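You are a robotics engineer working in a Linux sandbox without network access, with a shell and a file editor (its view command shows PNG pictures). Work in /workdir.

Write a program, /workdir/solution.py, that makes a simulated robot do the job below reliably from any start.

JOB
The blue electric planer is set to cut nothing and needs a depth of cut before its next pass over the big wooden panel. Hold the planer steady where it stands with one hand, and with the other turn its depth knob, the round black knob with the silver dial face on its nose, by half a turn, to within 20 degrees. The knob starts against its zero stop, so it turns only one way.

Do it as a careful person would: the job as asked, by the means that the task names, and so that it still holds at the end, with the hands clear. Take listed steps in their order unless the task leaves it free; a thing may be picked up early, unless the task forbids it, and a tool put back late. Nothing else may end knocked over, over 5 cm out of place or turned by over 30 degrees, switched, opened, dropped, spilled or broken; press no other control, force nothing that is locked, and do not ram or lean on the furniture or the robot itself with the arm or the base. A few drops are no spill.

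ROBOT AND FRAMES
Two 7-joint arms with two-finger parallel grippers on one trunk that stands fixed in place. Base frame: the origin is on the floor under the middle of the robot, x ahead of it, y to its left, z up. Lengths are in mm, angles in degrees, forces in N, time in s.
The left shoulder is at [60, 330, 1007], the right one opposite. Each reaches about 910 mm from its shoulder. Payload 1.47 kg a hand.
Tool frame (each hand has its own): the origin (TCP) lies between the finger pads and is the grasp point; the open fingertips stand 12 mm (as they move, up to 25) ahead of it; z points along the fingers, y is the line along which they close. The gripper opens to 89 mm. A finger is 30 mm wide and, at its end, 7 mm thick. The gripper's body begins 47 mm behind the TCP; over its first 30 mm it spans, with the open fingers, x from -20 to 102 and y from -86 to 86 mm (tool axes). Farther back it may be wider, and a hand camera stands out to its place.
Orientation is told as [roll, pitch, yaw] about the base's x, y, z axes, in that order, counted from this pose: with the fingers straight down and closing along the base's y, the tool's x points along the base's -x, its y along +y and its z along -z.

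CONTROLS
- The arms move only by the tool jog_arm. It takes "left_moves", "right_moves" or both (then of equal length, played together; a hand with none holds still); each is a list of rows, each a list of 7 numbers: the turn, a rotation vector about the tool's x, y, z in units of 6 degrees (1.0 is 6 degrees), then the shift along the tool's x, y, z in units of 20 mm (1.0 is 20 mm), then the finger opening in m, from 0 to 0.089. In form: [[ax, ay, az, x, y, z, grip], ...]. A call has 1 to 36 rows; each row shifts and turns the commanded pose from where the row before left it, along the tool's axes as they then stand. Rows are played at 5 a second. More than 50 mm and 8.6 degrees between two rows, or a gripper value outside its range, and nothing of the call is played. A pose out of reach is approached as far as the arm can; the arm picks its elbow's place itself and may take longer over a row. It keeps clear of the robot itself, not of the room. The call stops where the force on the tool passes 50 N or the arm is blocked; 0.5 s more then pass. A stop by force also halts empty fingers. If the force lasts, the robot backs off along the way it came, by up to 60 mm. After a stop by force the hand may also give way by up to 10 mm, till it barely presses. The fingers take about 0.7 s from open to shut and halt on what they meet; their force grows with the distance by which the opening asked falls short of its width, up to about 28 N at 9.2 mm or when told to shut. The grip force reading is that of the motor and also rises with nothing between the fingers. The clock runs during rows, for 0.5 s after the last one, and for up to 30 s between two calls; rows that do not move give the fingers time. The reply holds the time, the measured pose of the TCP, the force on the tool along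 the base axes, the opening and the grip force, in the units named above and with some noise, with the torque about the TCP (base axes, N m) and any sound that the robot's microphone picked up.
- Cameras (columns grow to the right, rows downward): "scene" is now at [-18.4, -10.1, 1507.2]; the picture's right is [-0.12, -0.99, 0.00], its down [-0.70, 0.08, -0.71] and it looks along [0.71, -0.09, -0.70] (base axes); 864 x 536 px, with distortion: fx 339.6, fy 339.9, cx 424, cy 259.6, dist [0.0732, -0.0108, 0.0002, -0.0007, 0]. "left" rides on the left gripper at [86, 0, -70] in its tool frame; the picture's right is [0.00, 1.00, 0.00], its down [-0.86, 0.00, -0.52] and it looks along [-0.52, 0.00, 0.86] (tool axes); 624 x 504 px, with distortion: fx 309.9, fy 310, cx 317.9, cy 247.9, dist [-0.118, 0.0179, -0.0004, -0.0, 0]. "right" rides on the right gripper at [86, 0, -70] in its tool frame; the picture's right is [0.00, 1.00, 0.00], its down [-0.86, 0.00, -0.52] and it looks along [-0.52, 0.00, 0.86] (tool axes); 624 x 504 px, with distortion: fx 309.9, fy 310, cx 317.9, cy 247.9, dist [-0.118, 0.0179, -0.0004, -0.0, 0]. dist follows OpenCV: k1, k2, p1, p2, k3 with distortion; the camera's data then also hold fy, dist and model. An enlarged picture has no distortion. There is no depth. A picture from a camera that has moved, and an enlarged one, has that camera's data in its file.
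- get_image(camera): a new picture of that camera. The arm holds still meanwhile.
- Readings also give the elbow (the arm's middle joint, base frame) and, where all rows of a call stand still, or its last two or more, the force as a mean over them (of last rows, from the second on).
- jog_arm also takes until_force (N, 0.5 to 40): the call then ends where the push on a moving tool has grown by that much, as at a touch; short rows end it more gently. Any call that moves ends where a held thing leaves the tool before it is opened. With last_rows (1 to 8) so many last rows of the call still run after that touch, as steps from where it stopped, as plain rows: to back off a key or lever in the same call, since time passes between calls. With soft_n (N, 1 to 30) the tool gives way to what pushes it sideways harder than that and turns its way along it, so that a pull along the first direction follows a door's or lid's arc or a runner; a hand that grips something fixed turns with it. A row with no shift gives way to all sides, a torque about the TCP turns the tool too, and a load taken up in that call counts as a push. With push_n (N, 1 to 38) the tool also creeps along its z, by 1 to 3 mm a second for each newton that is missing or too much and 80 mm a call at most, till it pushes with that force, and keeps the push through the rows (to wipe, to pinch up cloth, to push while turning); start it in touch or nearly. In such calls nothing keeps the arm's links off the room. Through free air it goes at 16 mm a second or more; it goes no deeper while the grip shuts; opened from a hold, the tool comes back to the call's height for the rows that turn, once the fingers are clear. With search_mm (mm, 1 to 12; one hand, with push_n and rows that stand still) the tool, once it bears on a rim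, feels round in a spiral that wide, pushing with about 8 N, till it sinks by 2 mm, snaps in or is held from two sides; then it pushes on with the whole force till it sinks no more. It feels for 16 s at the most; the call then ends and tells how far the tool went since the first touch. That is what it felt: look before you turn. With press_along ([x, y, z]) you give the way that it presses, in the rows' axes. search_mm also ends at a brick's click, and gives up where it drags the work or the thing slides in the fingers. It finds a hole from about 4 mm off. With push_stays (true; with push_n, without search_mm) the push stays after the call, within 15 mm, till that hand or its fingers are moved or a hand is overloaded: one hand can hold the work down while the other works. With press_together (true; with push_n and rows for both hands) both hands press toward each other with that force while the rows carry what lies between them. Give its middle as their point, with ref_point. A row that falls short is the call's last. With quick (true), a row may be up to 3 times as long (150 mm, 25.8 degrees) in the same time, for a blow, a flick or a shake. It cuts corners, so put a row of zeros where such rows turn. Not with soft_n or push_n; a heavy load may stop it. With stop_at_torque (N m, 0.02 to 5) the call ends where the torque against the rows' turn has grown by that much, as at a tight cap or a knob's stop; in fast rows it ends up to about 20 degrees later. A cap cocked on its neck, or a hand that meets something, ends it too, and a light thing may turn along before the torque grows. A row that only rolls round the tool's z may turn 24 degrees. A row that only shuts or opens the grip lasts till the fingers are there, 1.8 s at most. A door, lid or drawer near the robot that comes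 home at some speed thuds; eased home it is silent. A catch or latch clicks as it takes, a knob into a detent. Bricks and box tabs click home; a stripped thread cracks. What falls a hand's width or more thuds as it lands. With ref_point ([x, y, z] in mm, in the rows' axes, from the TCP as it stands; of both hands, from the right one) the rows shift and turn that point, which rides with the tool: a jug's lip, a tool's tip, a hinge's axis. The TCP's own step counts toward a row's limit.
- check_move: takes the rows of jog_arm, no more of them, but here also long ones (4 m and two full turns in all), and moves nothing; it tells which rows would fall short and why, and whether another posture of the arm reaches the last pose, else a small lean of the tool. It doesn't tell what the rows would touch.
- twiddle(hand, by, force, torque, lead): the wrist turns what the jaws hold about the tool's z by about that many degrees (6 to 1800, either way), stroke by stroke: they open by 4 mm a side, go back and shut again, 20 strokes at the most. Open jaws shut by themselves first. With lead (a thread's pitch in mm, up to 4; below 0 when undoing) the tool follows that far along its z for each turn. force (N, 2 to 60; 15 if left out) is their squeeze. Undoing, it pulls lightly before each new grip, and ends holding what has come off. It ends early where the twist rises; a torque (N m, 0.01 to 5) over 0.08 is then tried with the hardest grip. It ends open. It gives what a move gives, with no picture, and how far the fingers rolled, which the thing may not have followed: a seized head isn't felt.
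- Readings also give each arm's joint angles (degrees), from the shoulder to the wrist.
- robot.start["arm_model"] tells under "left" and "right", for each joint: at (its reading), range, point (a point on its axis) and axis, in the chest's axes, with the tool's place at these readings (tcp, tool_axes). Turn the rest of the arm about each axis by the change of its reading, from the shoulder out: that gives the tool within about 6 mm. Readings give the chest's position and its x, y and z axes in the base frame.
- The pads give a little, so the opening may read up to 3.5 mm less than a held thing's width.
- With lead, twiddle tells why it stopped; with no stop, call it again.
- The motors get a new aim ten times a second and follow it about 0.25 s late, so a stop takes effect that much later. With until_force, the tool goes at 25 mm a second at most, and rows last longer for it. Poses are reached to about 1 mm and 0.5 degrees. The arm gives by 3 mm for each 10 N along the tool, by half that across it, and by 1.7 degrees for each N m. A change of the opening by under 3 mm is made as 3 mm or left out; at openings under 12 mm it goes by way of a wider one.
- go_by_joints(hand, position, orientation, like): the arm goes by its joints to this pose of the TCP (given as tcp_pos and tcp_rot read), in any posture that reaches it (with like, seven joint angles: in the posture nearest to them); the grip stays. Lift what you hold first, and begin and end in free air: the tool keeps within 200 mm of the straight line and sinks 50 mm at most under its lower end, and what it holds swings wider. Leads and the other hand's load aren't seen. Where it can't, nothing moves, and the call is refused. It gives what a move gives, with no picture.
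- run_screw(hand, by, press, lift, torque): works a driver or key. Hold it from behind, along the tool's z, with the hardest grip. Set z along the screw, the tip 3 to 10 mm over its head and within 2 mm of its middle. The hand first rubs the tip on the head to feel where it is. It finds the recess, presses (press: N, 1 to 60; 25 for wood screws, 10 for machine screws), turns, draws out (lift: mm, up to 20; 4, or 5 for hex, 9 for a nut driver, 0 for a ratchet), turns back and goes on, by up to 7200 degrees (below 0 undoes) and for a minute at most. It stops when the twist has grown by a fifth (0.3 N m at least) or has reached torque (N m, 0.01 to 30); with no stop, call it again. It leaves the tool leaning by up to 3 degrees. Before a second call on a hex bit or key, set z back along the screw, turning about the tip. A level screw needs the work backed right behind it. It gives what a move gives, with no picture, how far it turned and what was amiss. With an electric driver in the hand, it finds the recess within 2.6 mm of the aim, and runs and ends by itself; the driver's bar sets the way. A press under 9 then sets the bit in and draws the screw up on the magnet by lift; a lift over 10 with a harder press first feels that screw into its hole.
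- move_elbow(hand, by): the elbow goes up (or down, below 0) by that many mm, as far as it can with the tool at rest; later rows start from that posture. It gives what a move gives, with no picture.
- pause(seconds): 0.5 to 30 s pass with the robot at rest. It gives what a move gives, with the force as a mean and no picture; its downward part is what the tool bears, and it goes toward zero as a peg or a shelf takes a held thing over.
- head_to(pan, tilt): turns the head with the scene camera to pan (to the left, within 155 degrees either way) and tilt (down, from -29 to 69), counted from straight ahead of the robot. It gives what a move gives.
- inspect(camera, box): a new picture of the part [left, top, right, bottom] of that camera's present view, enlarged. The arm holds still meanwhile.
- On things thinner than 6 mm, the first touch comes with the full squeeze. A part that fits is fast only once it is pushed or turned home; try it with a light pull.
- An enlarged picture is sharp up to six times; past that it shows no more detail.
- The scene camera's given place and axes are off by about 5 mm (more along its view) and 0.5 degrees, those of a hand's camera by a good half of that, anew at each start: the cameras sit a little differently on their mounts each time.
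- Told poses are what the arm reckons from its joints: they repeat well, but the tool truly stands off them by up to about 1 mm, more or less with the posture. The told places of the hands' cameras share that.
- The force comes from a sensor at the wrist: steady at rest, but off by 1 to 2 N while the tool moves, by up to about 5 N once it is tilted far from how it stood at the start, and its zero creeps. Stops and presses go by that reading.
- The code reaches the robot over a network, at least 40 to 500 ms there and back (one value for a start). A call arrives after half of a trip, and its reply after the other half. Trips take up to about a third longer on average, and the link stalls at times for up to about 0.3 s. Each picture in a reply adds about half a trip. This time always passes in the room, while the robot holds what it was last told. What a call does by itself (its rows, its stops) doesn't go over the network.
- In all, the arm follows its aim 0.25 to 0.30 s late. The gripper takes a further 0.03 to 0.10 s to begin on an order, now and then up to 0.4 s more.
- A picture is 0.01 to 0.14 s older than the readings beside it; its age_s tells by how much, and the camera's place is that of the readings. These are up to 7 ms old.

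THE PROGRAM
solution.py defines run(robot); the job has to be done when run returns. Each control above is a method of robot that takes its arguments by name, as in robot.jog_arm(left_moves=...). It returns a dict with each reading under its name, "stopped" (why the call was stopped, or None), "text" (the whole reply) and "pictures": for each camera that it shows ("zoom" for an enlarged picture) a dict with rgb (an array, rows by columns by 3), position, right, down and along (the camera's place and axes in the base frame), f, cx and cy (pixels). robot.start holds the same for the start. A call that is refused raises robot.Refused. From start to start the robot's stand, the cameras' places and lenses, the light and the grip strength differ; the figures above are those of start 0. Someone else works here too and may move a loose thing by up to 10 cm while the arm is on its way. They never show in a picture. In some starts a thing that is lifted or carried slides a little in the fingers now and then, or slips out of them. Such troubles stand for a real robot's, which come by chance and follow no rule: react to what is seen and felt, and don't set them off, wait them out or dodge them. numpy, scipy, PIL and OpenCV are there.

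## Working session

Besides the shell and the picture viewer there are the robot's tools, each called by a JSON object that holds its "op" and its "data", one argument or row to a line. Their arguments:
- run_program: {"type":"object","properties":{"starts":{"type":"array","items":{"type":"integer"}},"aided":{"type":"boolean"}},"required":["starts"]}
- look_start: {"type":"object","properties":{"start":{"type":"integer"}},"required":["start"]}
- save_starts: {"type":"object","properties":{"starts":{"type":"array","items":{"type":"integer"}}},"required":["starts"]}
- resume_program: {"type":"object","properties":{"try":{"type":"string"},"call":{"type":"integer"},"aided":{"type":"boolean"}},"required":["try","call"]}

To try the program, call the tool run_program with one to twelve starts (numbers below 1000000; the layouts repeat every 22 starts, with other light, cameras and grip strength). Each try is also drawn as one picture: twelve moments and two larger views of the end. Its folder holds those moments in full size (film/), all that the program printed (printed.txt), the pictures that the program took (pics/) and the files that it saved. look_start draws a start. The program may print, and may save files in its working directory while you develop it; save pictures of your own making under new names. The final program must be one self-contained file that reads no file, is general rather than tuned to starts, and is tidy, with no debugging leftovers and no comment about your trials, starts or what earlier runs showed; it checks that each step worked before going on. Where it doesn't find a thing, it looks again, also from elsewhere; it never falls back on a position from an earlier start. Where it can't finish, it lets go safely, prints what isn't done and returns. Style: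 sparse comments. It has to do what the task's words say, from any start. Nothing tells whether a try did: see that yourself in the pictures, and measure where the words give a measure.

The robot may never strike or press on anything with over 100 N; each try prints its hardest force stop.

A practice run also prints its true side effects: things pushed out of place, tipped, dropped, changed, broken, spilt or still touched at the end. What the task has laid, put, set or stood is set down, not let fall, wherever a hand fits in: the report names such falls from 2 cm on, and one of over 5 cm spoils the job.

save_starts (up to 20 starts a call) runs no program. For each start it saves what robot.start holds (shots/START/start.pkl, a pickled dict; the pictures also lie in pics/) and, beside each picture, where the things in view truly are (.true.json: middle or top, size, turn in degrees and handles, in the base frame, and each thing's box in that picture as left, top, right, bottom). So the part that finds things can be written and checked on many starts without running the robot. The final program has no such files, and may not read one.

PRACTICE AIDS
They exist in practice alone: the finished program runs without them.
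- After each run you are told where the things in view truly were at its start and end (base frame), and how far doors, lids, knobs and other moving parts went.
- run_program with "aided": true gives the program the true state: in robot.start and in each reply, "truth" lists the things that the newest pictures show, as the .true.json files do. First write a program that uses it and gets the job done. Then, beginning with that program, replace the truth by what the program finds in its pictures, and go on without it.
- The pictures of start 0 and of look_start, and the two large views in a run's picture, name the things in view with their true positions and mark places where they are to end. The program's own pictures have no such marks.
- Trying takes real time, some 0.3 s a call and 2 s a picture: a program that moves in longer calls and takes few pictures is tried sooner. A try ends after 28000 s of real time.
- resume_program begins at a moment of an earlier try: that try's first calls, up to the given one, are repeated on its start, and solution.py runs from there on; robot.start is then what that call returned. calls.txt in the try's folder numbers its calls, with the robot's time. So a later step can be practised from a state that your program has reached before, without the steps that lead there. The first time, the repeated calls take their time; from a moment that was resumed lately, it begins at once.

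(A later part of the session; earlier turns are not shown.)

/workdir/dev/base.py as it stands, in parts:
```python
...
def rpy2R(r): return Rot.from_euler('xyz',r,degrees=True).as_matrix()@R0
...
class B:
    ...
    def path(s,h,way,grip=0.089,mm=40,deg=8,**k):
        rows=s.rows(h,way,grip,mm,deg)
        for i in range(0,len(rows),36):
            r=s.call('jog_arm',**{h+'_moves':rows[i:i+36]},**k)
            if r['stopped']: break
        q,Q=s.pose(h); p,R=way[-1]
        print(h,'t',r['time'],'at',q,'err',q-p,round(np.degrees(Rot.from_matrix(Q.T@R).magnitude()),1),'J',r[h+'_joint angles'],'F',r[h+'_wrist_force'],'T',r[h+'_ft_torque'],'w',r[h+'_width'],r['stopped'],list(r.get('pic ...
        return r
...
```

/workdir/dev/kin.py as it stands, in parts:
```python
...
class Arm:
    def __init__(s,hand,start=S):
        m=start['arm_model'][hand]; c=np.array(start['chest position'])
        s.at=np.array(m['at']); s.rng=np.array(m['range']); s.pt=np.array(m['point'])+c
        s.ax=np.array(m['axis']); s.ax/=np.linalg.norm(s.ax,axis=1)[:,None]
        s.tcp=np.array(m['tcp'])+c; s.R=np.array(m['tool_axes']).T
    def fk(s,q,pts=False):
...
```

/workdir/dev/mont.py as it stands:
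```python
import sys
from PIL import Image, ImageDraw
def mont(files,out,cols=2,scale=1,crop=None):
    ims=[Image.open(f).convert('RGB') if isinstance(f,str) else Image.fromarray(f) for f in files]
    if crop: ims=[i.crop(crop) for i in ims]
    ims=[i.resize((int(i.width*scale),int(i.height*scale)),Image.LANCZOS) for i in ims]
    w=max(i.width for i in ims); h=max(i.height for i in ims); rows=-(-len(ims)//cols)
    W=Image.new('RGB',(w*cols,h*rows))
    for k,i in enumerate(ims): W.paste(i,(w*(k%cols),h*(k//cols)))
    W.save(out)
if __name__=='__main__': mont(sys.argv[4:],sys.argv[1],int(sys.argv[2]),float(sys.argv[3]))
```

View /workdir/pics/m.png

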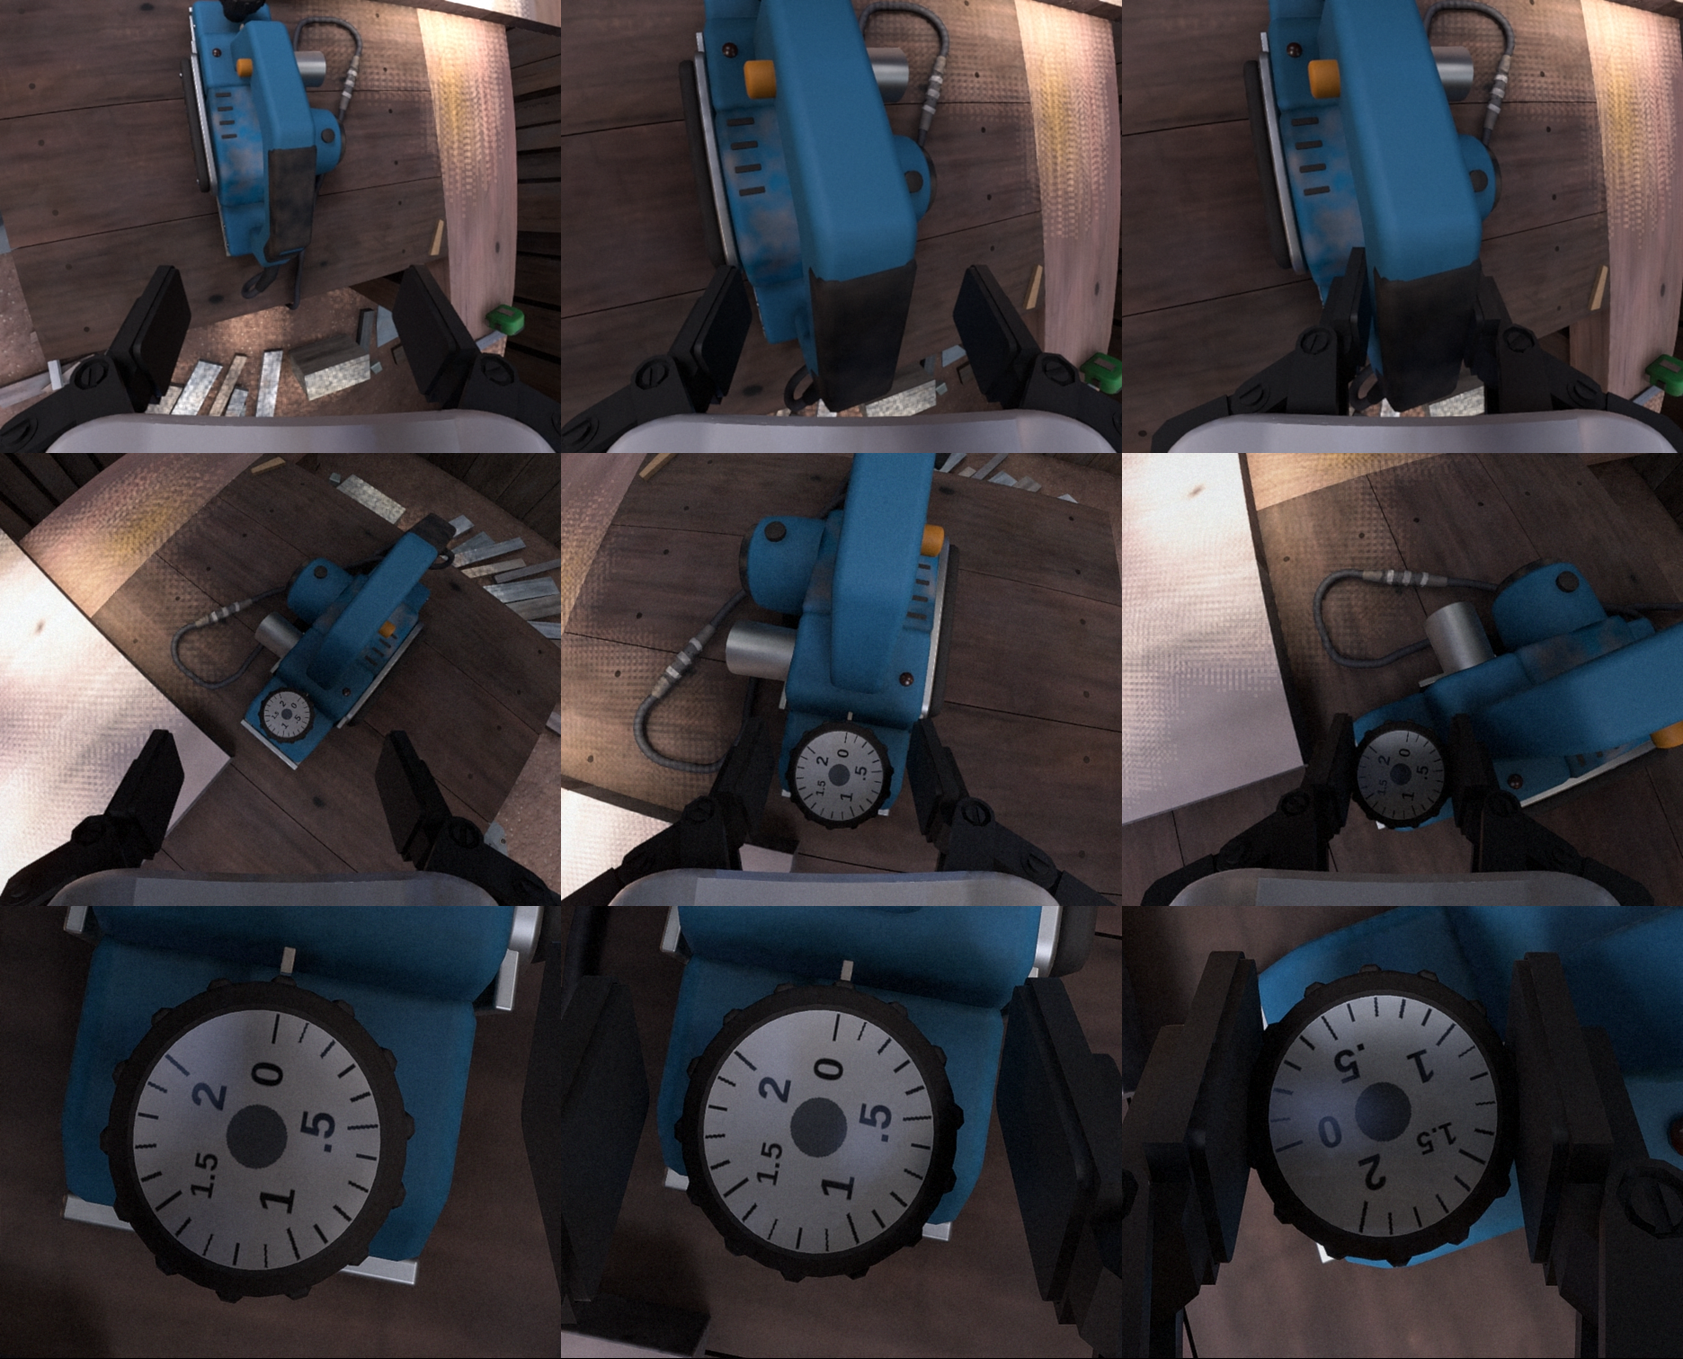

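```bash
cd /workdir/dev; cat > vis.py <<'E'
from collections import namedtuple

import cv2
import numpy as np
from scipy.ndimage import gaussian_filter1d, maximum_filter

DIAL_RADIUS = 18.0

Dial = namedtuple("Dial", "centre angle")


def project(pic, points):
    d = np.asarray(points, float) - pic["position"]
    depth = np.maximum(d @ pic["along"], 1.0)
    x, y = d @ pic["right"] / depth, d @ pic["down"] / depth
    k1, k2, p1, p2, k3 = pic.get("dist", np.zeros(5))
    r2 = np.minimum(x * x + y * y, 3.0)
    g = 1 + r2 * (k1 + r2 * (k2 + r2 * k3))
    u = x * g + 2 * p1 * x * y + p2 * (r2 + 2 * x * x)
    v = y * g + 2 * p2 * x * y + p1 * (r2 + 2 * y * y)
    return np.stack([pic["cx"] + pic["f"] * u, pic["cy"] + pic.get("fy", pic["f"]) * v], -1)


def sight_lines(pic, pixels):
    matrix = np.array([[pic["f"], 0, pic["cx"]], [0, pic.get("fy", pic["f"]), pic["cy"]], [0, 0, 1]], float)
    dist = np.asarray(pic.get("dist", np.zeros(5)), float)
    xy = cv2.undistortPoints(np.asarray(pixels, float).reshape(-1, 1, 2), matrix, dist).reshape(-1, 2)
    d = xy[:, :1] * pic["right"] + xy[:, 1:] * pic["down"] + pic["along"]
    return d / np.linalg.norm(d, axis=1, keepdims=True)


def level_view(pic, centre, x, y, blur):
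    """Log brightness at offsets x, y in the level plane through centre, smoothed by blur mm."""
    px_per_mm = pic["f"] / max((centre - pic["position"]) @ pic["along"], 30.0)
    gray = cv2.GaussianBlur(pic["rgb"].mean(2, dtype=np.float32), (0, 0), max(blur * px_per_mm, 0.3))
    uv = project(pic, centre + np.stack([x, y, np.zeros_like(x)], -1)).astype(np.float32)
    return np.log(cv2.remap(gray, uv[..., 0], uv[..., 1], cv2.INTER_LINEAR, borderMode=cv2.BORDER_REPLICATE) + 8)


def polar_view(pic, centre, radii, count, blur):
    a = np.arange(count)[:, None] * 2 * np.pi / count
    return level_view(pic, centre, np.cos(a) * radii, np.sin(a) * radii, blur)


def rescale(pic, point, radius):
    """Slide a point along its line of sight to where a circle of that apparent radius is the dial's size."""
    return pic["position"] + (point - pic["position"]) * DIAL_RADIUS / radius


def bright_discs(pic, guess, span, ratio):
    """Likeliest centres of a level bright disc in a dark ring, within span mm and a size ratio of the guess."""
    offsets = np.arange(-span, span + 1.0)
    view = level_view(pic, guess, *np.meshgrid(offsets, offsets), 0.6)
    gy, gx = np.gradient(view)
    norm = np.hypot(gx, gy) + 0.05
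    gx, gy = gx / norm, gy / norm
    radii = DIAL_RADIUS * np.exp(np.arange(-np.log(ratio), np.log(ratio), 0.04))
    kx, ky = np.meshgrid(*[np.arange(-np.ceil(radii[-1]) - 3, np.ceil(radii[-1]) + 4)] * 2)
    kr = np.hypot(kx, ky) + 1e-6
    scores = []
    for radius in radii:
        ring = np.exp(-(kr - radius) ** 2)
        ring /= -ring.sum() * kr
        scores.append(cv2.filter2D(gx, -1, ring * kx) + cv2.filter2D(gy, -1, ring * ky))
    best, size = np.max(scores, 0), np.argmax(scores, 0)
    rows, cols = np.nonzero((best == maximum_filter(best, 15)) & (best > 0.3))
    order = np.argsort(-best[rows, cols])[:3]
    if DEBUG: print('  discs', np.sort(best[(best == maximum_filter(best, 15))])[::-1][:3].round(2).tolist())
    return [rescale(pic, guess + [offsets[c], offsets[r], 0], radii[size[r, c]])
            for r, c in zip(rows[order], cols[order])]


def fit_rim(pic, centre):
    """Centre of the dial face, its distance taken from its size, or None."""
    a = np.arange(120) * 2 * np.pi / 120
    design = np.c_[np.cos(a), np.sin(a), np.ones_like(a)]
    for band in (3.0, 1.5, 1.0):
        radii = DIAL_RADIUS + np.arange(-band - 0.5, band + 0.51, 0.05)
        bright = np.exp(polar_view(pic, centre, radii, len(a), 0.15))
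        slope = gaussian_filter1d(bright, 4, axis=1, order=1, mode="nearest")
        edge = radii[slope.argmin(1)]
        fit = np.array([0, 0, np.median(edge)])
        for scale in (1.5, 1.0, 0.6, 0.4, 0.3, 0.2, 0.2):
            w = 1 / (1 + ((edge - design @ fit) / scale) ** 2)
            fit = np.linalg.lstsq(design * w[:, None], edge * w, rcond=None)[0]
        centre = rescale(pic, centre + [fit[0], fit[1], 0], fit[2])
    if DEBUG: print('  rim', np.mean(np.abs(edge - design @ fit) < 0.35).round(2))
    return centre if np.mean(np.abs(edge - design @ fit) < 0.35) > 0.6 else None


def dial_marks(radii, count):
    """The face's print by angle and radius: 21 ticks and 5 numbers, clockwise from the zero."""
    px, half = 20, 400
    face = np.zeros((2 * half, 2 * half), np.uint8)

    def at(radius, angle):
        return half + np.rint(radius * px * np.array([np.cos(angle), np.sin(angle)])).astype(int)

    for i in range(21):
        a = np.radians(15 * i)
        cv2.line(face, at(14.6 if i % 5 else 13.3, a).tolist(), at(17.4, a).tolist(), 255, 8)
        if i % 5 == 0:
            text = ("0", ".5", "1", "1.5", "2")[i // 5]
            size = 3.1 if len(text) > 2 else 4.1
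            (w, h), _ = cv2.getTextSize(text, cv2.FONT_HERSHEY_SIMPLEX, size * 0.8, 1)
            cv2.putText(face, text, (at(8.7, a) + [-w // 2, h // 2]).tolist(), cv2.FONT_HERSHEY_SIMPLEX, size * 0.8, 255, 14)
    a = np.arange(count)[:, None] * 2 * np.pi / count
    u, v = half + px * np.cos(a) * radii, half - px * np.sin(a) * radii
    face = cv2.GaussianBlur(face.astype(np.float32), (0, 0), 0.3 * px)
    return cv2.remap(face, u.astype(np.float32), v.astype(np.float32), cv2.INTER_LINEAR)


def read_angle(pic, centre):
    """Bearing of the dial's zero tick in the base frame, or None where the print doesn't match clearly."""
    radii, count = np.arange(5.5, 16.8, 0.25), 720
    spectra = []
    for rings in (-polar_view(pic, centre, radii, count, 0.2), dial_marks(radii, count)):
        rings = rings - gaussian_filter1d(rings, 40, axis=0, mode="wrap")
        rings /= rings.std(0) + 0.3 * rings.std() + 1e-6
        spectra.append(np.fft.rfft(rings / (np.linalg.norm(rings) + 1e-6), axis=0))
    match = np.fft.irfft((spectra[0] * spectra[1].conj()).sum(1), count)
    peak = int(match.argmax())
    rival = np.roll(match, -peak)[15:-15].max()
    if DEBUG: print('  marks', match[peak].round(2), rival.round(2))
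    if match[peak] < 0.35 or rival > 0.85 * match[peak]:
        return None
    before, after = match[peak - 1], match[(peak + 1) % count]
    return (peak + 0.5 * (before - after) / (before - 2 * match[peak] + after)) * 360 / count


def blue_patches(pic):
    """Boxes round the largest patches of strong blue, each with the point a planer of that size would be at."""
    hsv = cv2.cvtColor(cv2.GaussianBlur(pic["rgb"], (0, 0), 1.0), cv2.COLOR_RGB2HSV)
    mask = cv2.inRange(hsv, (90, 120, 18), (115, 255, 255))
    mask = cv2.morphologyEx(mask, cv2.MORPH_CLOSE, np.ones((7, 7), np.uint8))
    _, _, stats, _ = cv2.connectedComponentsWithStats(mask)
    if DEBUG: print('  blue', sorted(stats[1:,4].tolist())[::-1][:3])
    return stats[1:][np.argsort(-stats[1:,4])]
DEBUG=True
E
cat > t1.py <<'E'
from vis import *
import vis, pickle, time
np.set_printoptions(suppress=True,precision=1,linewidth=200)
def load(f): return pickle.load(open(f,'rb'))['pic']
d='../runs/005_start2/'
K=np.array([779,33,876.])
for f,K in [('../runs/003_start0/s1',K+[0,100,0]),('../runs/003_start0/l4',K+[0,100,0]),('../runs/003_start0/l2',K+[0,100,0]),('../runs/003_start0/l5',K+[0,100,0])]+[(d+f,K) for f in 's0 l0f l0 l1 a0f a0 b0f b0 a1 b1 a2 b2f b2 l9'.split()]:
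    p=load(f+'.pkl'); t=time.time(); print(f)
    for c in bright_discs(p,K+[20,-30,10],150,1.5)[:1]:
        c2=fit_rim(p,c)
        print('   ',c-K,None if c2 is None else (c2-K, read_angle(p,c2)),round(time.time()-t,2))
E
python3 t1.py | paste -sd' ' | sed 's/ \.\.\//\n/g'
python3 -c "
from vis import *
import pickle
from mont import mont
p=pickle.load(open('../runs/003_start0/l4.pkl','rb'))['pic']
c=fit_rim(p,bright_discs(p,np.array([779,133,876.]),40,1.3)[0]); r=np.arange(4,19,0.05)
a=polar_view(p,c,r,1440,0.05); a=np.roll(a,-int(read_angle(p,c)*4)+100,0); m=np.roll(dial_marks(r,1440),100,0)
n=lambda x:(255*(x-x.min())/np.ptp(x)).astype(np.uint8).T
mont([np.dstack([n(a)]*3),np.dstack([n(a),n(a),n(-m)])],'../pics/m.png',1)
"
```

```text
../runs/003_start0/s1   discs [0.8500000238418579, 0.41999998688697815, 0.38999998569488525]   rim 0.97   marks 0.83 0.44     [-5.7  2.7  6.6] (array([-3.4,  3.5,  4.6]), np.float32(269.91516)) 0.59
runs/003_start0/l4   discs [0.8600000143051147, 0.4000000059604645, 0.38999998569488525]   rim 1.0   marks 0.77 0.45     [-3.8  0.2  0.5] (array([-4. ,  0.6, -0.5]), np.float32(270.1807)) 0.52
runs/003_start0/l2   discs [0.8700000047683716, 0.5199999809265137, 0.5199999809265137]   rim 0.94   marks 0.69 0.44     [-4.8 -3.3  8.3] (array([-4.7, -3. ,  6.4]), np.float32(270.32898)) 0.56
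runs/003_start0/l5   discs [0.8299999833106995, 0.6299999952316284, 0.4699999988079071]   rim 0.98   marks 0.82 0.49     [-1.4  4.  -2.7] (array([-2.4,  5.2, -0.2]), np.float32(270.3012)) 0.53
runs/005_start2/s0   discs [0.8299999833106995, 0.46000000834465027, 0.4000000059604645]   rim 0.94   marks 0.8 0.45     [-6.7 -1.8  6.6] (array([-0.4, -1.8,  1.4]), np.float32(270.00317)) 0.58
runs/005_start2/l0f   discs [0.8600000143051147, 0.5600000023841858, 0.46000000834465027]   rim 0.99   marks 0.81 0.46     [ 2.1  5.6 -7.9] (array([ 2.3,  5.2, -9. ]), np.float32(269.95142)) 0.6
runs/005_start2/l0   discs [0.8799999952316284, 0.3799999952316284, 0.36000001430511475]   rim 1.0   marks 0.76 0.42     [ 2.1  4.5 -7.9] (array([  2.4,   4.3, -10.1]), np.float32(269.8692)) 0.58
runs/005_start2/l1   discs [0.8399999737739563, 0.3799999952316284, 0.36000001430511475]   rim 1.0   marks 0.74 0.45     [  3.1   2.8 -10. ] (array([ 3.3,  2.8, -9.8]), np.float32(270.11847)) 0.58
runs/005_start2/a0f   discs [0.8600000143051147, 0.6000000238418579, 0.5199999809265137]   rim 1.0   marks 0.8 0.45     [ 3.1  1.9 -7.9] (array([ 3.5,  2.5, -9.5]), np.float32(270.12814)) 0.59
runs/005_start2/a0   discs [0.8600000143051147, 0.4000000059604645, 0.38999998569488525]   rim 1.0   marks 0.76 0.46     [ 3.1  1.9 -7.9] (array([ 3.3,  2.6, -9.8]), np.float32(270.1042)) 0.6
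runs/005_start2/b0f   discs [0.8199999928474426, 0.5899999737739563, 0.44999998807907104]   rim 1.0   marks 0.72 0.44     [ 0.5  3.  -7.9] (array([ 0.3,  3.4, -9.9]), np.float32(330.04437)) 0.58
runs/005_start2/b0   discs [0.8399999737739563, 0.4399999976158142, 0.41999998688697815]   rim 1.0   marks 0.71 0.43     [ 0.5  2.9 -7.9] (array([  0.1,   3.4, -10.1]), np.float32(330.04733)) 0.59
runs/005_start2/a1   discs [0.8500000238418579, 0.41999998688697815, 0.38999998569488525]   rim 1.0   marks 0.75 0.4     [ 3.   2.1 -8. ] (array([  3.5,   2.5, -10. ]), np.float32(329.91614)) 0.58
runs/005_start2/b1   discs [0.8399999737739563, 0.4399999976158142, 0.4099999964237213]   rim 1.0   marks 0.7 0.44     [ 0.4  3.  -8. ] (array([ -0.4,   3.3, -10. ]), np.float32(29.447315)) 0.52
runs/005_start2/a2   discs [0.8600000143051147, 0.38999998569488525, 0.3700000047683716]   rim 1.0   marks 0.72 0.43     [ 3.2  1.9 -7.9] (array([ 3.2,  2. , -9.8]), np.float32(29.376324)) 0.54
runs/005_start2/b2f   discs [0.800000011920929, 0.5899999737739563, 0.47999998927116394]   rim 1.0   marks 0.72 0.41     [ 1.4  3.1 -7.9] (array([ 1.2,  3. , -9.7]), np.float32(89.46398)) 0.55
runs/005_start2/b2   discs [0.8199999928474426, 0.46000000834465027, 0.4000000059604645]   rim 1.0   marks 0.69 0.39     [ 1.4  3.1 -7.9] (array([  1.1,   2.9, -10. ]), np.float32(89.48792)) 0.53
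runs/005_start2/l9   discs [0.8700000047683716, 0.41999998688697815, 0.38999998569488525]   rim 1.0   marks 0.76 0.45     [ 0.9  3.8 -7.9] (array([  0.8,   3.7, -10.2]), np.float32(89.41865)) 0.56
  discs [0.8700000047683716, 0.3799999952316284, 0.3499999940395355]
  rim 1.0
  marks 0.77 0.45
```

View /workdir/pics/m.png

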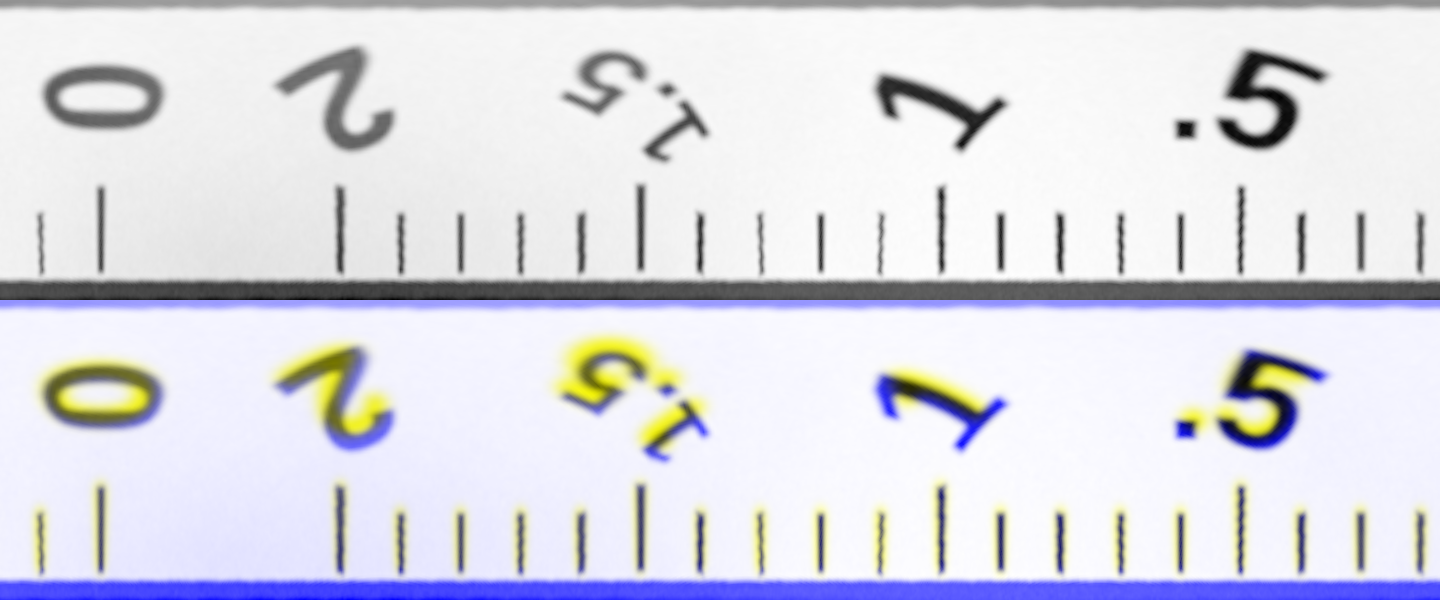

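```bash
cd /workdir; cat > solution.py <<'E'
"""Set the planer's depth of cut: the right hand holds its handle while the left turns the knob half a turn.

The knob is too far away for upright fingers, so the left hand leans and swings round the knob's axis in
strokes. Its camera looks down on the dial, which gives the knob's place and how far it has turned.
"""
from collections import namedtuple

import cv2
import numpy as np
from scipy.ndimage import gaussian_filter1d, maximum_filter
from scipy.spatial.transform import Rotation

GOAL = 180.0  # degrees, counter-clockwise from above: the dial's numbers rise clockwise

# The planer's shape (mm, degrees). The plain part of the handle lies well behind trigger and lock-on button.
PLANER_LENGTH = 290.0
DIAL_RADIUS = 18.0
HANDLE_BEHIND_DIAL, HANDLE_ABOVE_DIAL, HANDLE_SLOPE = 180.0, 30.0, 24.0
HANDLE_WIDTHS, KNOB_WIDTHS = (28.0, 48.0), (39.0, 51.0)
FREE_SECTOR = 60  # the fingers clear the handle's post this far to either side of the nose

OPEN, ROUND_KNOB, SHUT = 0.089, 0.058, 0.0
DIAL_IN_VIEW = np.array([-78.0, 0.0, 112.0])  # tool frame: ahead of the fingers, mid-picture
DIAL_IN_GRIP = np.array([0.0, 0.0, 4.0])
UP = np.array([0.0, 0.0, 1.0])
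FINGERS_DOWN = np.diag([-1.0, 1.0, -1.0])

Dial = namedtuple("Dial", "centre angle")


class Setback(Exception):
    """A step didn't work out; the hands withdraw and the job is taken up again."""


def rotation(axes, angles):
    return Rotation.from_euler(axes, angles, degrees=True).as_matrix()


def leaning(tilt, bearing, roll=180):
    """Tool axes with the fingers raised by tilt toward the bearing; a roll of 180 puts the camera on top."""
    return rotation("yz", [-tilt, bearing]) @ FINGERS_DOWN @ rotation("z", roll)


def wrap(angle):
    return (angle + 180) % 360 - 180


def project(pic, points):
    d = np.asarray(points, float) - pic["position"]
    depth = np.maximum(d @ pic["along"], 1.0)
    x, y = d @ pic["right"] / depth, d @ pic["down"] / depth
    k1, k2, p1, p2, k3 = pic.get("dist", np.zeros(5))
    r2 = np.minimum(x * x + y * y, 3.0)
    g = 1 + r2 * (k1 + r2 * (k2 + r2 * k3))
    u = x * g + 2 * p1 * x * y + p2 * (r2 + 2 * x * x)
    v = y * g + 2 * p2 * x * y + p1 * (r2 + 2 * y * y)
    return np.stack([pic["cx"] + pic["f"] * u, pic["cy"] + pic.get("fy", pic["f"]) * v], -1)


def sight_lines(pic, pixels):
    matrix = np.array([[pic["f"], 0, pic["cx"]], [0, pic.get("fy", pic["f"]), pic["cy"]], [0, 0, 1]], float)
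    dist = np.asarray(pic.get("dist", np.zeros(5)), float)
    xy = cv2.undistortPoints(np.asarray(pixels, float).reshape(-1, 1, 2), matrix, dist).reshape(-1, 2)
    d = xy[:, :1] * pic["right"] + xy[:, 1:] * pic["down"] + pic["along"]
    return d / np.linalg.norm(d, axis=1, keepdims=True)


def blue_things(pic):
    """Where a planer would stand to make each of the largest patches of strong blue."""
    hsv = cv2.cvtColor(cv2.GaussianBlur(pic["rgb"], (0, 0), 1.0), cv2.COLOR_RGB2HSV)
    mask = cv2.inRange(hsv, (90, 120, 18), (115, 255, 255))
    mask = cv2.morphologyEx(mask, cv2.MORPH_CLOSE, np.ones((7, 7), np.uint8))
    contours, _ = cv2.findContours(mask, cv2.RETR_EXTERNAL, cv2.CHAIN_APPROX_SIMPLE)
    places = []
    for contour in sorted(contours, key=cv2.contourArea, reverse=True)[:3]:
        if cv2.contourArea(contour) > 250:
            lines = sight_lines(pic, cv2.convexHull(contour))
            apart = np.linalg.norm(lines[:, None] - lines, axis=2)
            a, b = np.unravel_index(apart.argmax(), apart.shape)
            places.append(pic["position"] + (lines[a] + lines[b]) / 2 * PLANER_LENGTH / apart[a, b])
    return places


def level_view(pic, centre, x, y, blur):
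    """Brightness at offsets x, y in the level plane through centre, smoothed by blur mm."""
    px_per_mm = pic["f"] / max((centre - pic["position"]) @ pic["along"], 30.0)
    gray = cv2.GaussianBlur(pic["rgb"].mean(2, dtype=np.float32), (0, 0), max(blur * px_per_mm, 0.3))
    uv = project(pic, centre + np.stack([x, y, np.zeros_like(x)], -1)).astype(np.float32)
    return cv2.remap(gray, uv[..., 0], uv[..., 1], cv2.INTER_LINEAR, borderMode=cv2.BORDER_REPLICATE) + 8


def polar_grid(radii, count):
    a = np.arange(count)[:, None] * 2 * np.pi / count
    return np.cos(a) * radii, np.sin(a) * radii


def at_dial_size(pic, point, radius):
    """Slide a circle along its line of sight until it has the dial's radius."""
    return pic["position"] + (point - pic["position"]) * DIAL_RADIUS / radius


def bright_discs(pic, guess, span):
    """Likeliest centres of a level bright disc in a dark ring, within span mm of the guess."""
    offsets = np.arange(-span, span + 1.0)
    gy, gx = np.gradient(np.log(level_view(pic, guess, *np.meshgrid(offsets, offsets), 0.6)))
    strength = np.hypot(gx, gy) + 0.05
    radii = DIAL_RADIUS * np.exp(np.arange(-0.48, 0.49, 0.04))
    kx, ky = np.meshgrid(np.arange(-32.0, 33), np.arange(-32.0, 33))
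    kr = np.hypot(kx, ky) + 1e-6
    scores = []
    for radius in radii:
        ring = np.exp(-(kr - radius) ** 2)
        ring /= -ring.sum() * kr
        scores.append(cv2.filter2D(gx / strength, -1, ring * kx) + cv2.filter2D(gy / strength, -1, ring * ky))
    best, size = np.max(scores, 0), np.argmax(scores, 0)
    peaks = np.argwhere((best == maximum_filter(best, 15)) & (best > 0.35))
    peaks = sorted(map(tuple, peaks), key=lambda peak: -best[peak])[:3]
    return [at_dial_size(pic, guess + [offsets[c], offsets[r], 0], radii[size[r, c]]) for r, c in peaks]


def fit_rim(pic, centre):
    """The dial face's centre, with its distance taken from its size, or None."""
    count = 120
    design = np.hstack([*polar_grid(np.ones(1), count), np.ones((count, 1))])
    for band in (3.5, 2.0, 1.5):
        radii = DIAL_RADIUS + np.arange(-band, band, 0.05)
        rays = level_view(pic, centre, *polar_grid(radii, count), 0.15)
        edge = radii[gaussian_filter1d(rays, 4, axis=1, order=1, mode="nearest").argmin(1)]
        fit = np.array([0, 0, np.median(edge)])
        for scale in (1.5, 1.0, 0.6, 0.4, 0.3, 0.2, 0.2):
            weight = 1 / (1 + ((edge - design @ fit) / scale) ** 2)
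            fit = np.linalg.lstsq(design * weight[:, None], edge * weight, rcond=None)[0]
        if abs(fit[2] - DIAL_RADIUS) > band:
            return None
        centre = at_dial_size(pic, centre + [fit[0], fit[1], 0], fit[2])
    return centre if np.mean(np.abs(edge - design @ fit) < 0.35) > 0.6 else None


def dial_print(x, y):
    """Ink on the dial's face at x, y mm from its centre, with the zero tick along x."""
    px, half, font = 20, 400, cv2.FONT_HERSHEY_SIMPLEX
    face = np.zeros((2 * half, 2 * half), np.uint8)
    for tick in range(21):
        out = px * np.array([np.cos(np.radians(15 * tick)), np.sin(np.radians(15 * tick))])
        label, inner, outer = (np.rint(half + r * out).astype(int) for r in (8.7, 14.6 if tick % 5 else 13.3, 17.4))
        cv2.line(face, inner.tolist(), outer.tolist(), 255, 8)
        if tick % 5 == 0:
            text = ("0", ".5", "1", "1.5", "2")[tick // 5]
            size = 2.5 if len(text) > 2 else 3.3
            (width, height), _ = cv2.getTextSize(text, font, size, 1)
            cv2.putText(face, text, (label + [-width // 2, height // 2]).tolist(), font, size, 255, 14)
    face = cv2.GaussianBlur(face.astype(np.float32), (0, 0), 0.3 * px)
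    return cv2.remap(face, np.float32(half + px * x), np.float32(half - px * y), cv2.INTER_LINEAR)


def zero_bearing(pic, centre):
    """Bearing of the dial's zero tick in the base frame, or None where the print doesn't match clearly."""
    count = 720
    grid = polar_grid(np.arange(5.5, 16.8, 0.25), count)
    spectra = []
    for rings in (-np.log(level_view(pic, centre, *grid, 0.2)), dial_print(*grid)):
        rings = rings - gaussian_filter1d(rings, 40, axis=0, mode="wrap")
        rings /= rings.std(0) + 0.3 * rings.std() + 1e-6
        spectra.append(np.fft.rfft(rings / (np.linalg.norm(rings) + 1e-6), axis=0))
    match = np.fft.irfft((spectra[0] * spectra[1].conj()).sum(1), count)
    peak = int(match.argmax())
    rival = np.roll(match, -peak)[15:-15].max()
    return peak * 360 / count if match[peak] > 0.4 and rival < 0.85 * match[peak] else None


class Arm:
    def __init__(self, job, side, rest_position, rest_axes):
        self.job, self.side = job, side
        self.rest = np.array(rest_position, float), rest_axes
        self.opening = OPEN
        self.way_out = None  # set while the fingers are down at the planer

        start = job.robot.start
        model = start["arm_model"][side]
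        points = np.array(model["point"])
        self.shoulder = np.array(start["chest position"]) + points[0] @ np.array(start["chest axes"])
        self.length = np.linalg.norm(points[3] - points[0]) + np.linalg.norm(points[4] - points[3])
        hand = np.array(model["tool_axes"]) @ (np.array(model["tcp"]) - points[4])
        self.hand_length, self.wrist_offset = hand[2], np.hypot(hand[0], hand[1])

    def reading(self, name):
        return np.array(self.job.readings[f"{self.side}_{name}"], float)

    def pose(self):
        return self.reading("tcp_pos"), rotation("xyz", self.reading("tcp_rot")) @ FINGERS_DOWN

    def spare_reach(self, position, axes):
        to_shoulder = self.shoulder - (position - self.hand_length * axes[:, 2])
        x, y, z = to_shoulder @ axes
        return self.length - np.hypot(np.hypot(x, y) - self.wrist_offset, z)

    def rows(self, poses, mm=35, degrees=7):
        position, axes = self.pose()
        rows = []
        for goal, goal_axes in poses:
            turn = Rotation.from_matrix(axes.T @ goal_axes).as_rotvec(degrees=True)
            count = max(1, int(np.ceil(max(np.linalg.norm(goal - position) / mm, np.linalg.norm(turn) / degrees))))
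            step = (goal - position) / count
            for _ in range(count):
                rows.append(np.r_[turn / count / 6, step @ axes / 20, self.opening].tolist())
                axes = axes @ Rotation.from_rotvec(turn / count, degrees=True).as_matrix()
            position = goal
        return rows

    def still_rows(self, count):
        return [[0.0] * 6 + [self.opening] for _ in range(count)]

    def jog(self, rows, **guards):
        """Play rows; returns why they were stopped, or None."""
        for i in range(0, len(rows), 36):
            self.job.readings = self.job.robot.jog_arm(**{f"{self.side}_moves": rows[i:i + 36]}, **guards)
            if self.job.readings["stopped"]:
                return self.job.readings["stopped"]
        return None

    def move(self, position, axes, within=3.0, **guards):
        for _ in range(3):
            stopped = self.jog(self.rows([(position, axes)], 15 if guards else 35) + self.still_rows(2), **guards)
            if stopped:
                raise Setback(f"the {self.side} hand was stopped: {stopped}")
            here, here_axes = self.pose()
            miss = np.linalg.norm(here - position)
            twist = np.degrees(Rotation.from_matrix(here_axes.T @ axes).magnitude())
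            if miss < within and twist < 2:
                return
        if miss > 3 or twist > 2:
            raise Setback(f"the {self.side} hand fell short by {miss:.0f} mm and {twist:.0f} degrees")

    def set_fingers(self, opening):
        self.opening = opening
        self.jog(self.still_rows(6))

    def steady_force(self):
        self.jog(self.still_rows(3))
        return self.reading("wrist_force")

    def holds(self, widths):
        return widths[0] < self.reading("width") < widths[1] and self.reading("grip_force") > 8

    def grasp(self, widths, name):
        """Shut the fingers, then give way until the hand no longer pushes what it holds."""
        unloaded = self.steady_force()
        self.set_fingers(SHUT)
        for _ in range(5):
            force = self.steady_force() - unloaded
            if not self.holds(widths):
                raise Setback(f"the {self.side} fingers shut to {self.reading('width'):.0f} mm, not on the {name}")
            size = np.linalg.norm(force)
            print("DBG grasp", self.side, force.round(1), self.reading("width"), self.reading("ft_torque"))
            if size < 4:
                return
            position, axes = self.pose()
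            self.jog(self.rows([(position + force / size * min(0.25 * size, 2.0), axes)]))

    def withdraw(self, opening):
        if self.way_out is not None:
            self.set_fingers(opening)
            position, axes = self.pose()
            self.move(position + self.way_out, axes, within=10)
            self.way_out = None

    def park(self):
        self.opening = OPEN
        self.move(*self.rest, within=10)


class Job:
    def __init__(self, robot):
        self.robot, self.readings = robot, robot.start
        self.left = Arm(self, "left", [420, 330, 1130], leaning(10, 0, -90))
        self.right = Arm(self, "right", [420, -380, 1130], leaning(10, 0, 90))
        self.camera_error = np.zeros(3)  # of the left camera, in its tool frame
        self.knob = None  # centre of the dial face
        self.heading = None  # bearing from the planer's nose to its tail
        self.turned = 0.0
        self.tilt, self.sector = None, None  # the left hand's lean and its range of bearings

    def picture(self, camera):
        return self.robot.get_image(camera=camera)["pictures"][camera]

    def enlarge(self, camera, pic, point, size):
        """An enlarged picture that reaches size mm round the point, or None if that is out of view."""
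        height, width = pic["rgb"].shape[:2]
        middle = project(pic, point)
        if not (0 <= middle[0] < width and 0 <= middle[1] < height):
            return None
        zoom = np.clip(height / 2 * ((point - pic["position"]) @ pic["along"]) / (size * pic["f"]), 1.1, 6)
        half = np.array([width, height]) / (2 * zoom)
        middle = np.clip(middle, half, [width, height] - half)
        box = np.r_[middle - half, middle + half].astype(int).tolist()
        return self.robot.inspect(camera=camera, box=box)["pictures"]["zoom"]

    def find_dial(self, camera, pic, discs):
        for disc in discs:
            close = self.enlarge(camera, pic, disc, 32)
            centre = None if close is None else fit_rim(close, disc)
            angle = None if centre is None else zero_bearing(close, centre)
            if angle is not None:
                return Dial(centre, angle)
        return None

    def find_planer(self, camera):
        pic = self.picture(camera)
        for place in blue_things(pic):
            close = self.enlarge(camera, pic, place, 0.55 * PLANER_LENGTH)
            dial = None if close is None else self.find_dial(camera, pic, bright_discs(close, place, 260))
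            if dial:
                self.knob, self.heading = dial.centre, dial.angle - self.turned
                print("DBG found", camera, place.round(), dial)
                return True
        return False

    def survey(self):
        for pan, tilt in ((0, 40), (-30, 40), (30, 40), (0, 58), (0, 22)):
            self.robot.head_to(pan=pan, tilt=tilt)
            if self.find_planer("scene"):
                return
        for bearing in (-25, -55, 5):
            self.left.move(np.array([520.0, 150.0, 1130.0]), leaning(70, bearing), within=10)
            if self.find_planer("left"):
                return
        raise Setback("the planer's dial is nowhere to be seen")

    def see_dial(self):
        """The dial as the left camera sees it now, or None."""
        for _ in range(2):
            pic = self.picture("left")
            dial = self.find_dial("left", pic, bright_discs(pic, self.knob, 150))
            if dial:
                print("DBG dial", (dial.centre - self.left.pose()[1] @ self.camera_error).round(1), dial.angle)
                return Dial(dial.centre - self.left.pose()[1] @ self.camera_error, dial.angle)
        return None

    def expect_dial(self, within):
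        dial = self.see_dial()
        if dial is None:
            raise Setback("the dial is out of sight")
        if np.linalg.norm(dial.centre - self.knob) > within:
            raise Setback(f"the knob is {np.linalg.norm(dial.centre - self.knob):.0f} mm from where it was")
        return dial

    def confirm_in_place(self):
        dial = self.expect_dial(5)
        if abs(wrap(dial.angle - self.turned - self.heading)) > 2:
            raise Setback("the planer has swung round")

    def view_pose(self, tilt, bearing):
        axes = leaning(tilt, bearing)
        return self.knob - axes @ DIAL_IN_VIEW, axes

    def grip_pose(self, bearing, tilt=None):
        axes = leaning(tilt or self.tilt, bearing)
        return self.knob - axes @ DIAL_IN_GRIP, axes

    def hover(self):
        self.left.move(*self.view_pose(self.tilt, np.mean(self.sector)))

    def plan_strokes(self):
        bearings = wrap(self.heading) + np.arange(-FREE_SECTOR, FREE_SECTOR + 1, 5)
        for steps in (10, 7, 4):
            for tilt in (45, 55, 65, 75):
                spare = [self.left.spare_reach(*self.grip_pose(b, tilt)) for b in bearings]
                least = [min(spare[i], spare[i + steps]) for i in range(len(bearings) - steps)]
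                first = int(np.argmax(least))
                if least[first] > 15:
                    self.tilt, self.sector = tilt, (bearings[first], bearings[first + steps])
                    return
        raise Setback("the knob is out of the left hand's reach")

    def measure_planer(self):
        """Look at the dial from several sides; the views also give the error of the camera's mount."""
        self.plan_strokes()
        self.hover()
        dial = self.expect_dial(200)
        self.knob, self.heading = dial.centre, dial.angle - self.turned
        self.plan_strokes()

        low, high = self.sector
        design, seen, angles = [], [], []
        for tilt, bearing in ((50, low), (28, high), (50, high + 30), (72, high), (72, low)):
            position, axes = self.view_pose(tilt, bearing)
            if self.left.spare_reach(position, axes) < 12:
                continue
            self.left.move(position, axes)
            dial = self.see_dial()
            if dial:
                design.append(np.hstack([np.eye(3), axes]))
                seen.append(dial.centre - self.knob)
                angles.append(wrap(dial.angle - self.turned - self.heading))
        if len(seen) < 2:
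            raise Setback("the dial can't be seen from enough sides")
        prior = np.hstack([np.zeros((3, 3)), 0.12 * np.eye(3)])
        fit = np.linalg.lstsq(np.vstack(design + [prior]), np.r_[np.ravel(seen), 0, 0, 0], rcond=None)[0]
        print("DBG calib", self.tilt, self.sector, (self.knob + fit[:3]).round(1), fit[3:].round(1), (np.array(design) @ fit - seen).round(1).tolist(), angles)
        if np.abs(np.array(design) @ fit - seen).max() > 3.5 or np.ptp(angles) > 3:
            raise Setback("the views of the dial disagree")
        self.knob = self.knob + fit[:3]
        self.camera_error = self.camera_error + fit[3:]
        self.heading += np.mean(angles)
        self.hover()

    def handle_pose(self):
        """Fingers across the handle, rolled toward the shoulder as far as the arm's reach asks."""
        aft = rotation("z", self.heading)[:, 0]
        position = self.knob + HANDLE_BEHIND_DIAL * aft + HANDLE_ABOVE_DIAL * UP
        square = leaning(-HANDLE_SLOPE, self.heading, 0)
        for roll in (20, -20, 30, -30, 40, -40, 50, -50):
            axes = square @ rotation("x", roll)
            if min(self.right.spare_reach(position - back * axes[:, 2], axes) for back in (0, 110)) > 20:
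                return position, axes
        raise Setback("the handle is out of the right hand's reach")

    def hold_planer(self):
        position, axes = self.handle_pose()
        self.right.move(position - 110 * axes[:, 2], axes)
        self.confirm_in_place()
        self.right.way_out = -110 * axes[:, 2]
        for back in (50, 0):
            self.right.move(position - back * axes[:, 2], axes, within=1.5, until_force=6)
            self.confirm_in_place()
        self.right.grasp(HANDLE_WIDTHS, "handle")
        self.knob = self.expect_dial(8).centre

    def read_knob(self):
        """With the planer held, any change of the dial's bearing is the knob's own turn."""
        dial = self.see_dial()
        if dial is None:
            self.left.withdraw(ROUND_KNOB)
            self.hover()
            dial = self.expect_dial(10)
        if np.linalg.norm(dial.centre - self.knob) > 10 or not self.right.holds(HANDLE_WIDTHS):
            raise Setback("the planer isn't held steady")
        self.knob = dial.centre
        self.turned = GOAL + wrap(dial.angle - self.heading - GOAL + 30) - 30

    def reach_round_knob(self, bearing):
        self.left.opening = ROUND_KNOB
        if self.left.way_out is None:
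            position, axes = self.grip_pose(bearing)
            self.left.move(position + 100 * UP, axes)
            self.left.way_out = 100 * UP
            self.left.move(position + 40 * UP, axes, within=1.5, until_force=6)
            self.knob = self.expect_dial(8).centre
            self.left.move(*self.grip_pose(bearing), within=1.0, until_force=6)
        else:
            self.left.move(*self.grip_pose(bearing), within=1.0)

    def stroke(self, angle):
        self.reach_round_knob(np.mean(self.sector) - angle / 2)
        self.left.grasp(KNOB_WIDTHS, "knob")
        position, axes = self.left.pose()
        pivot = position + axes @ DIAL_IN_GRIP
        turns = [rotation("z", a) for a in np.linspace(0, angle, int(abs(angle) / 4) + 2)[1:]]
        rows = self.left.rows([(pivot + turn @ (position - pivot), turn @ axes) for turn in turns])
        print("DBG check", {k: v for k, v in self.robot.check_move(left_moves=rows).items()})
        stopped = self.left.jog(rows, stop_at_torque=0.6)
        print("DBG stroke", stopped, self.left.reading("wrist_force"), self.left.reading("ft_torque"), self.right.reading("wrist_force"), self.left.reading("joint angles"), self.right.reading("joint angles"))
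        self.turned += Rotation.from_matrix(self.left.pose()[1] @ axes.T).as_rotvec(degrees=True)[2]
        self.left.set_fingers(ROUND_KNOB)

    def turn_knob(self):
        poor_strokes = 0
        while abs(GOAL - self.turned) > 4:
            before = self.turned
            angle = (GOAL - before) / np.ceil(abs(GOAL - before) / np.ptp(self.sector))
            self.stroke(angle)
            self.read_knob()
            poor_strokes += (self.turned - before) / angle < 0.4
            if poor_strokes > 2:
                raise Setback("the knob doesn't follow the fingers")

    def clear_hands(self):
        self.left.withdraw(ROUND_KNOB)
        self.right.withdraw(OPEN)
        self.right.park()
        self.left.park()

    def work(self):
        self.clear_hands()
        self.survey()
        self.measure_planer()
        self.hold_planer()
        self.turn_knob()
        self.left.withdraw(ROUND_KNOB)
        self.hover()
        self.read_knob()
        self.right.withdraw(OPEN)
        if abs(GOAL - self.turned) > 10:
            raise Setback("the knob didn't stay where it was turned to")
        self.clear_hands()


def run(robot):
    job = Job(robot)
    for _ in range(5):
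        try:
            job.work()
            print(f"Done: the depth knob is turned by {job.turned:.0f} degrees and the hands are clear.")
            return
        except (Setback, robot.Refused) as trouble:
            print(f"Setback: {trouble}.")
    try:
        job.clear_hands()
    except (Setback, robot.Refused) as trouble:
        print(f"The hands may not be clear: {trouble}.")
    print(f"Not done: the depth knob is turned by about {job.turned:.0f} of {GOAL:.0f} degrees.")
E
python3 -c "
import solution as s, numpy as np, pickle, json
np.set_printoptions(suppress=True,precision=2,linewidth=200)
print(s.leaning(-24,-90,0)@s.rotation('x',20)); 
import sys; sys.path.insert(0,'dev'); import base; print(base.rpy2R([20,24,-90]))
for i in range(26):
    st=pickle.load(open(f'shots/{i}/start.pkl','rb')); t=json.load(open(f'shots/{i}/pics/000_left.true.json'))['things'][0]['centre']
    print(i,[(p-t).round() for p in s.blue_things(st['pictures']['scene'])])
"
```

```text
[[-0.    0.94 -0.34]
 [ 0.91  0.14  0.38]
 [ 0.41 -0.31 -0.86]]
[[-0.   0.9  0.3]
 [ 0.9 -0.1  0.4]
 [ 0.4  0.3 -0.9]]
0 [array([ 230.,   92., -203.])]
1 [array([  86.,   16., -173.])]
2 [array([-22.,  12., -51.])]
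3 [array([-21.,  19., -60.])]
4 [array([-19.,  16., -48.])]
5 [array([   7.,   24., -120.])]
6 [array([-20.,  19., -52.])]
7 [array([  4.,  15., -81.])]
8 [array([-17.,  22., -66.])]
9 [array([-15.,  10., -62.])]
10 [array([  -3.,   20., -100.])]
11 [array([ 137.,   27., -208.])]
12 [array([-19.,  25., -68.])]
13 [array([-12.,  16., -54.])]
14 [array([ -7.,  17., -55.])]
15 [array([-11.,  20., -73.])]
16 [array([-21.,  16., -63.])]
17 [array([ -5.,   8., -81.])]
18 [array([-18.,  -0., -47.])]
19 [array([-26.,   9., -75.])]
20 [array([  13.,   18., -110.])]
21 [array([  -5.,   17., -102.])]
22 [array([ -3.,  18., -72.])]
23 [array([-16.,  14., -50.])]
24 [array([-24.,   6., -62.])]
25 [array([ -1.,  19., -81.])]
```

```bash
cd /workdir; python3 - <<'E'
s=open('solution.py').read()
s=s.replace('''        for roll in (20, -20, 30, -30, 40, -40, 50, -50):
            axes = square @ rotation("x", roll)
''','''        for roll in (20, 30, 40, 50):
            axes = max((square @ rotation("x", side * roll) for side in (1, -1)),
                       key=lambda option: self.right.spare_reach(position, option))
''')
s=s.replace("PLANER_LENGTH = 290.0","PLANER_LENGTH = 270.0").replace("0.55 * PLANER_LENGTH","0.6 * PLANER_LENGTH")
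open('solution.py','w').write(s)
E
```

```text
(no output)
```

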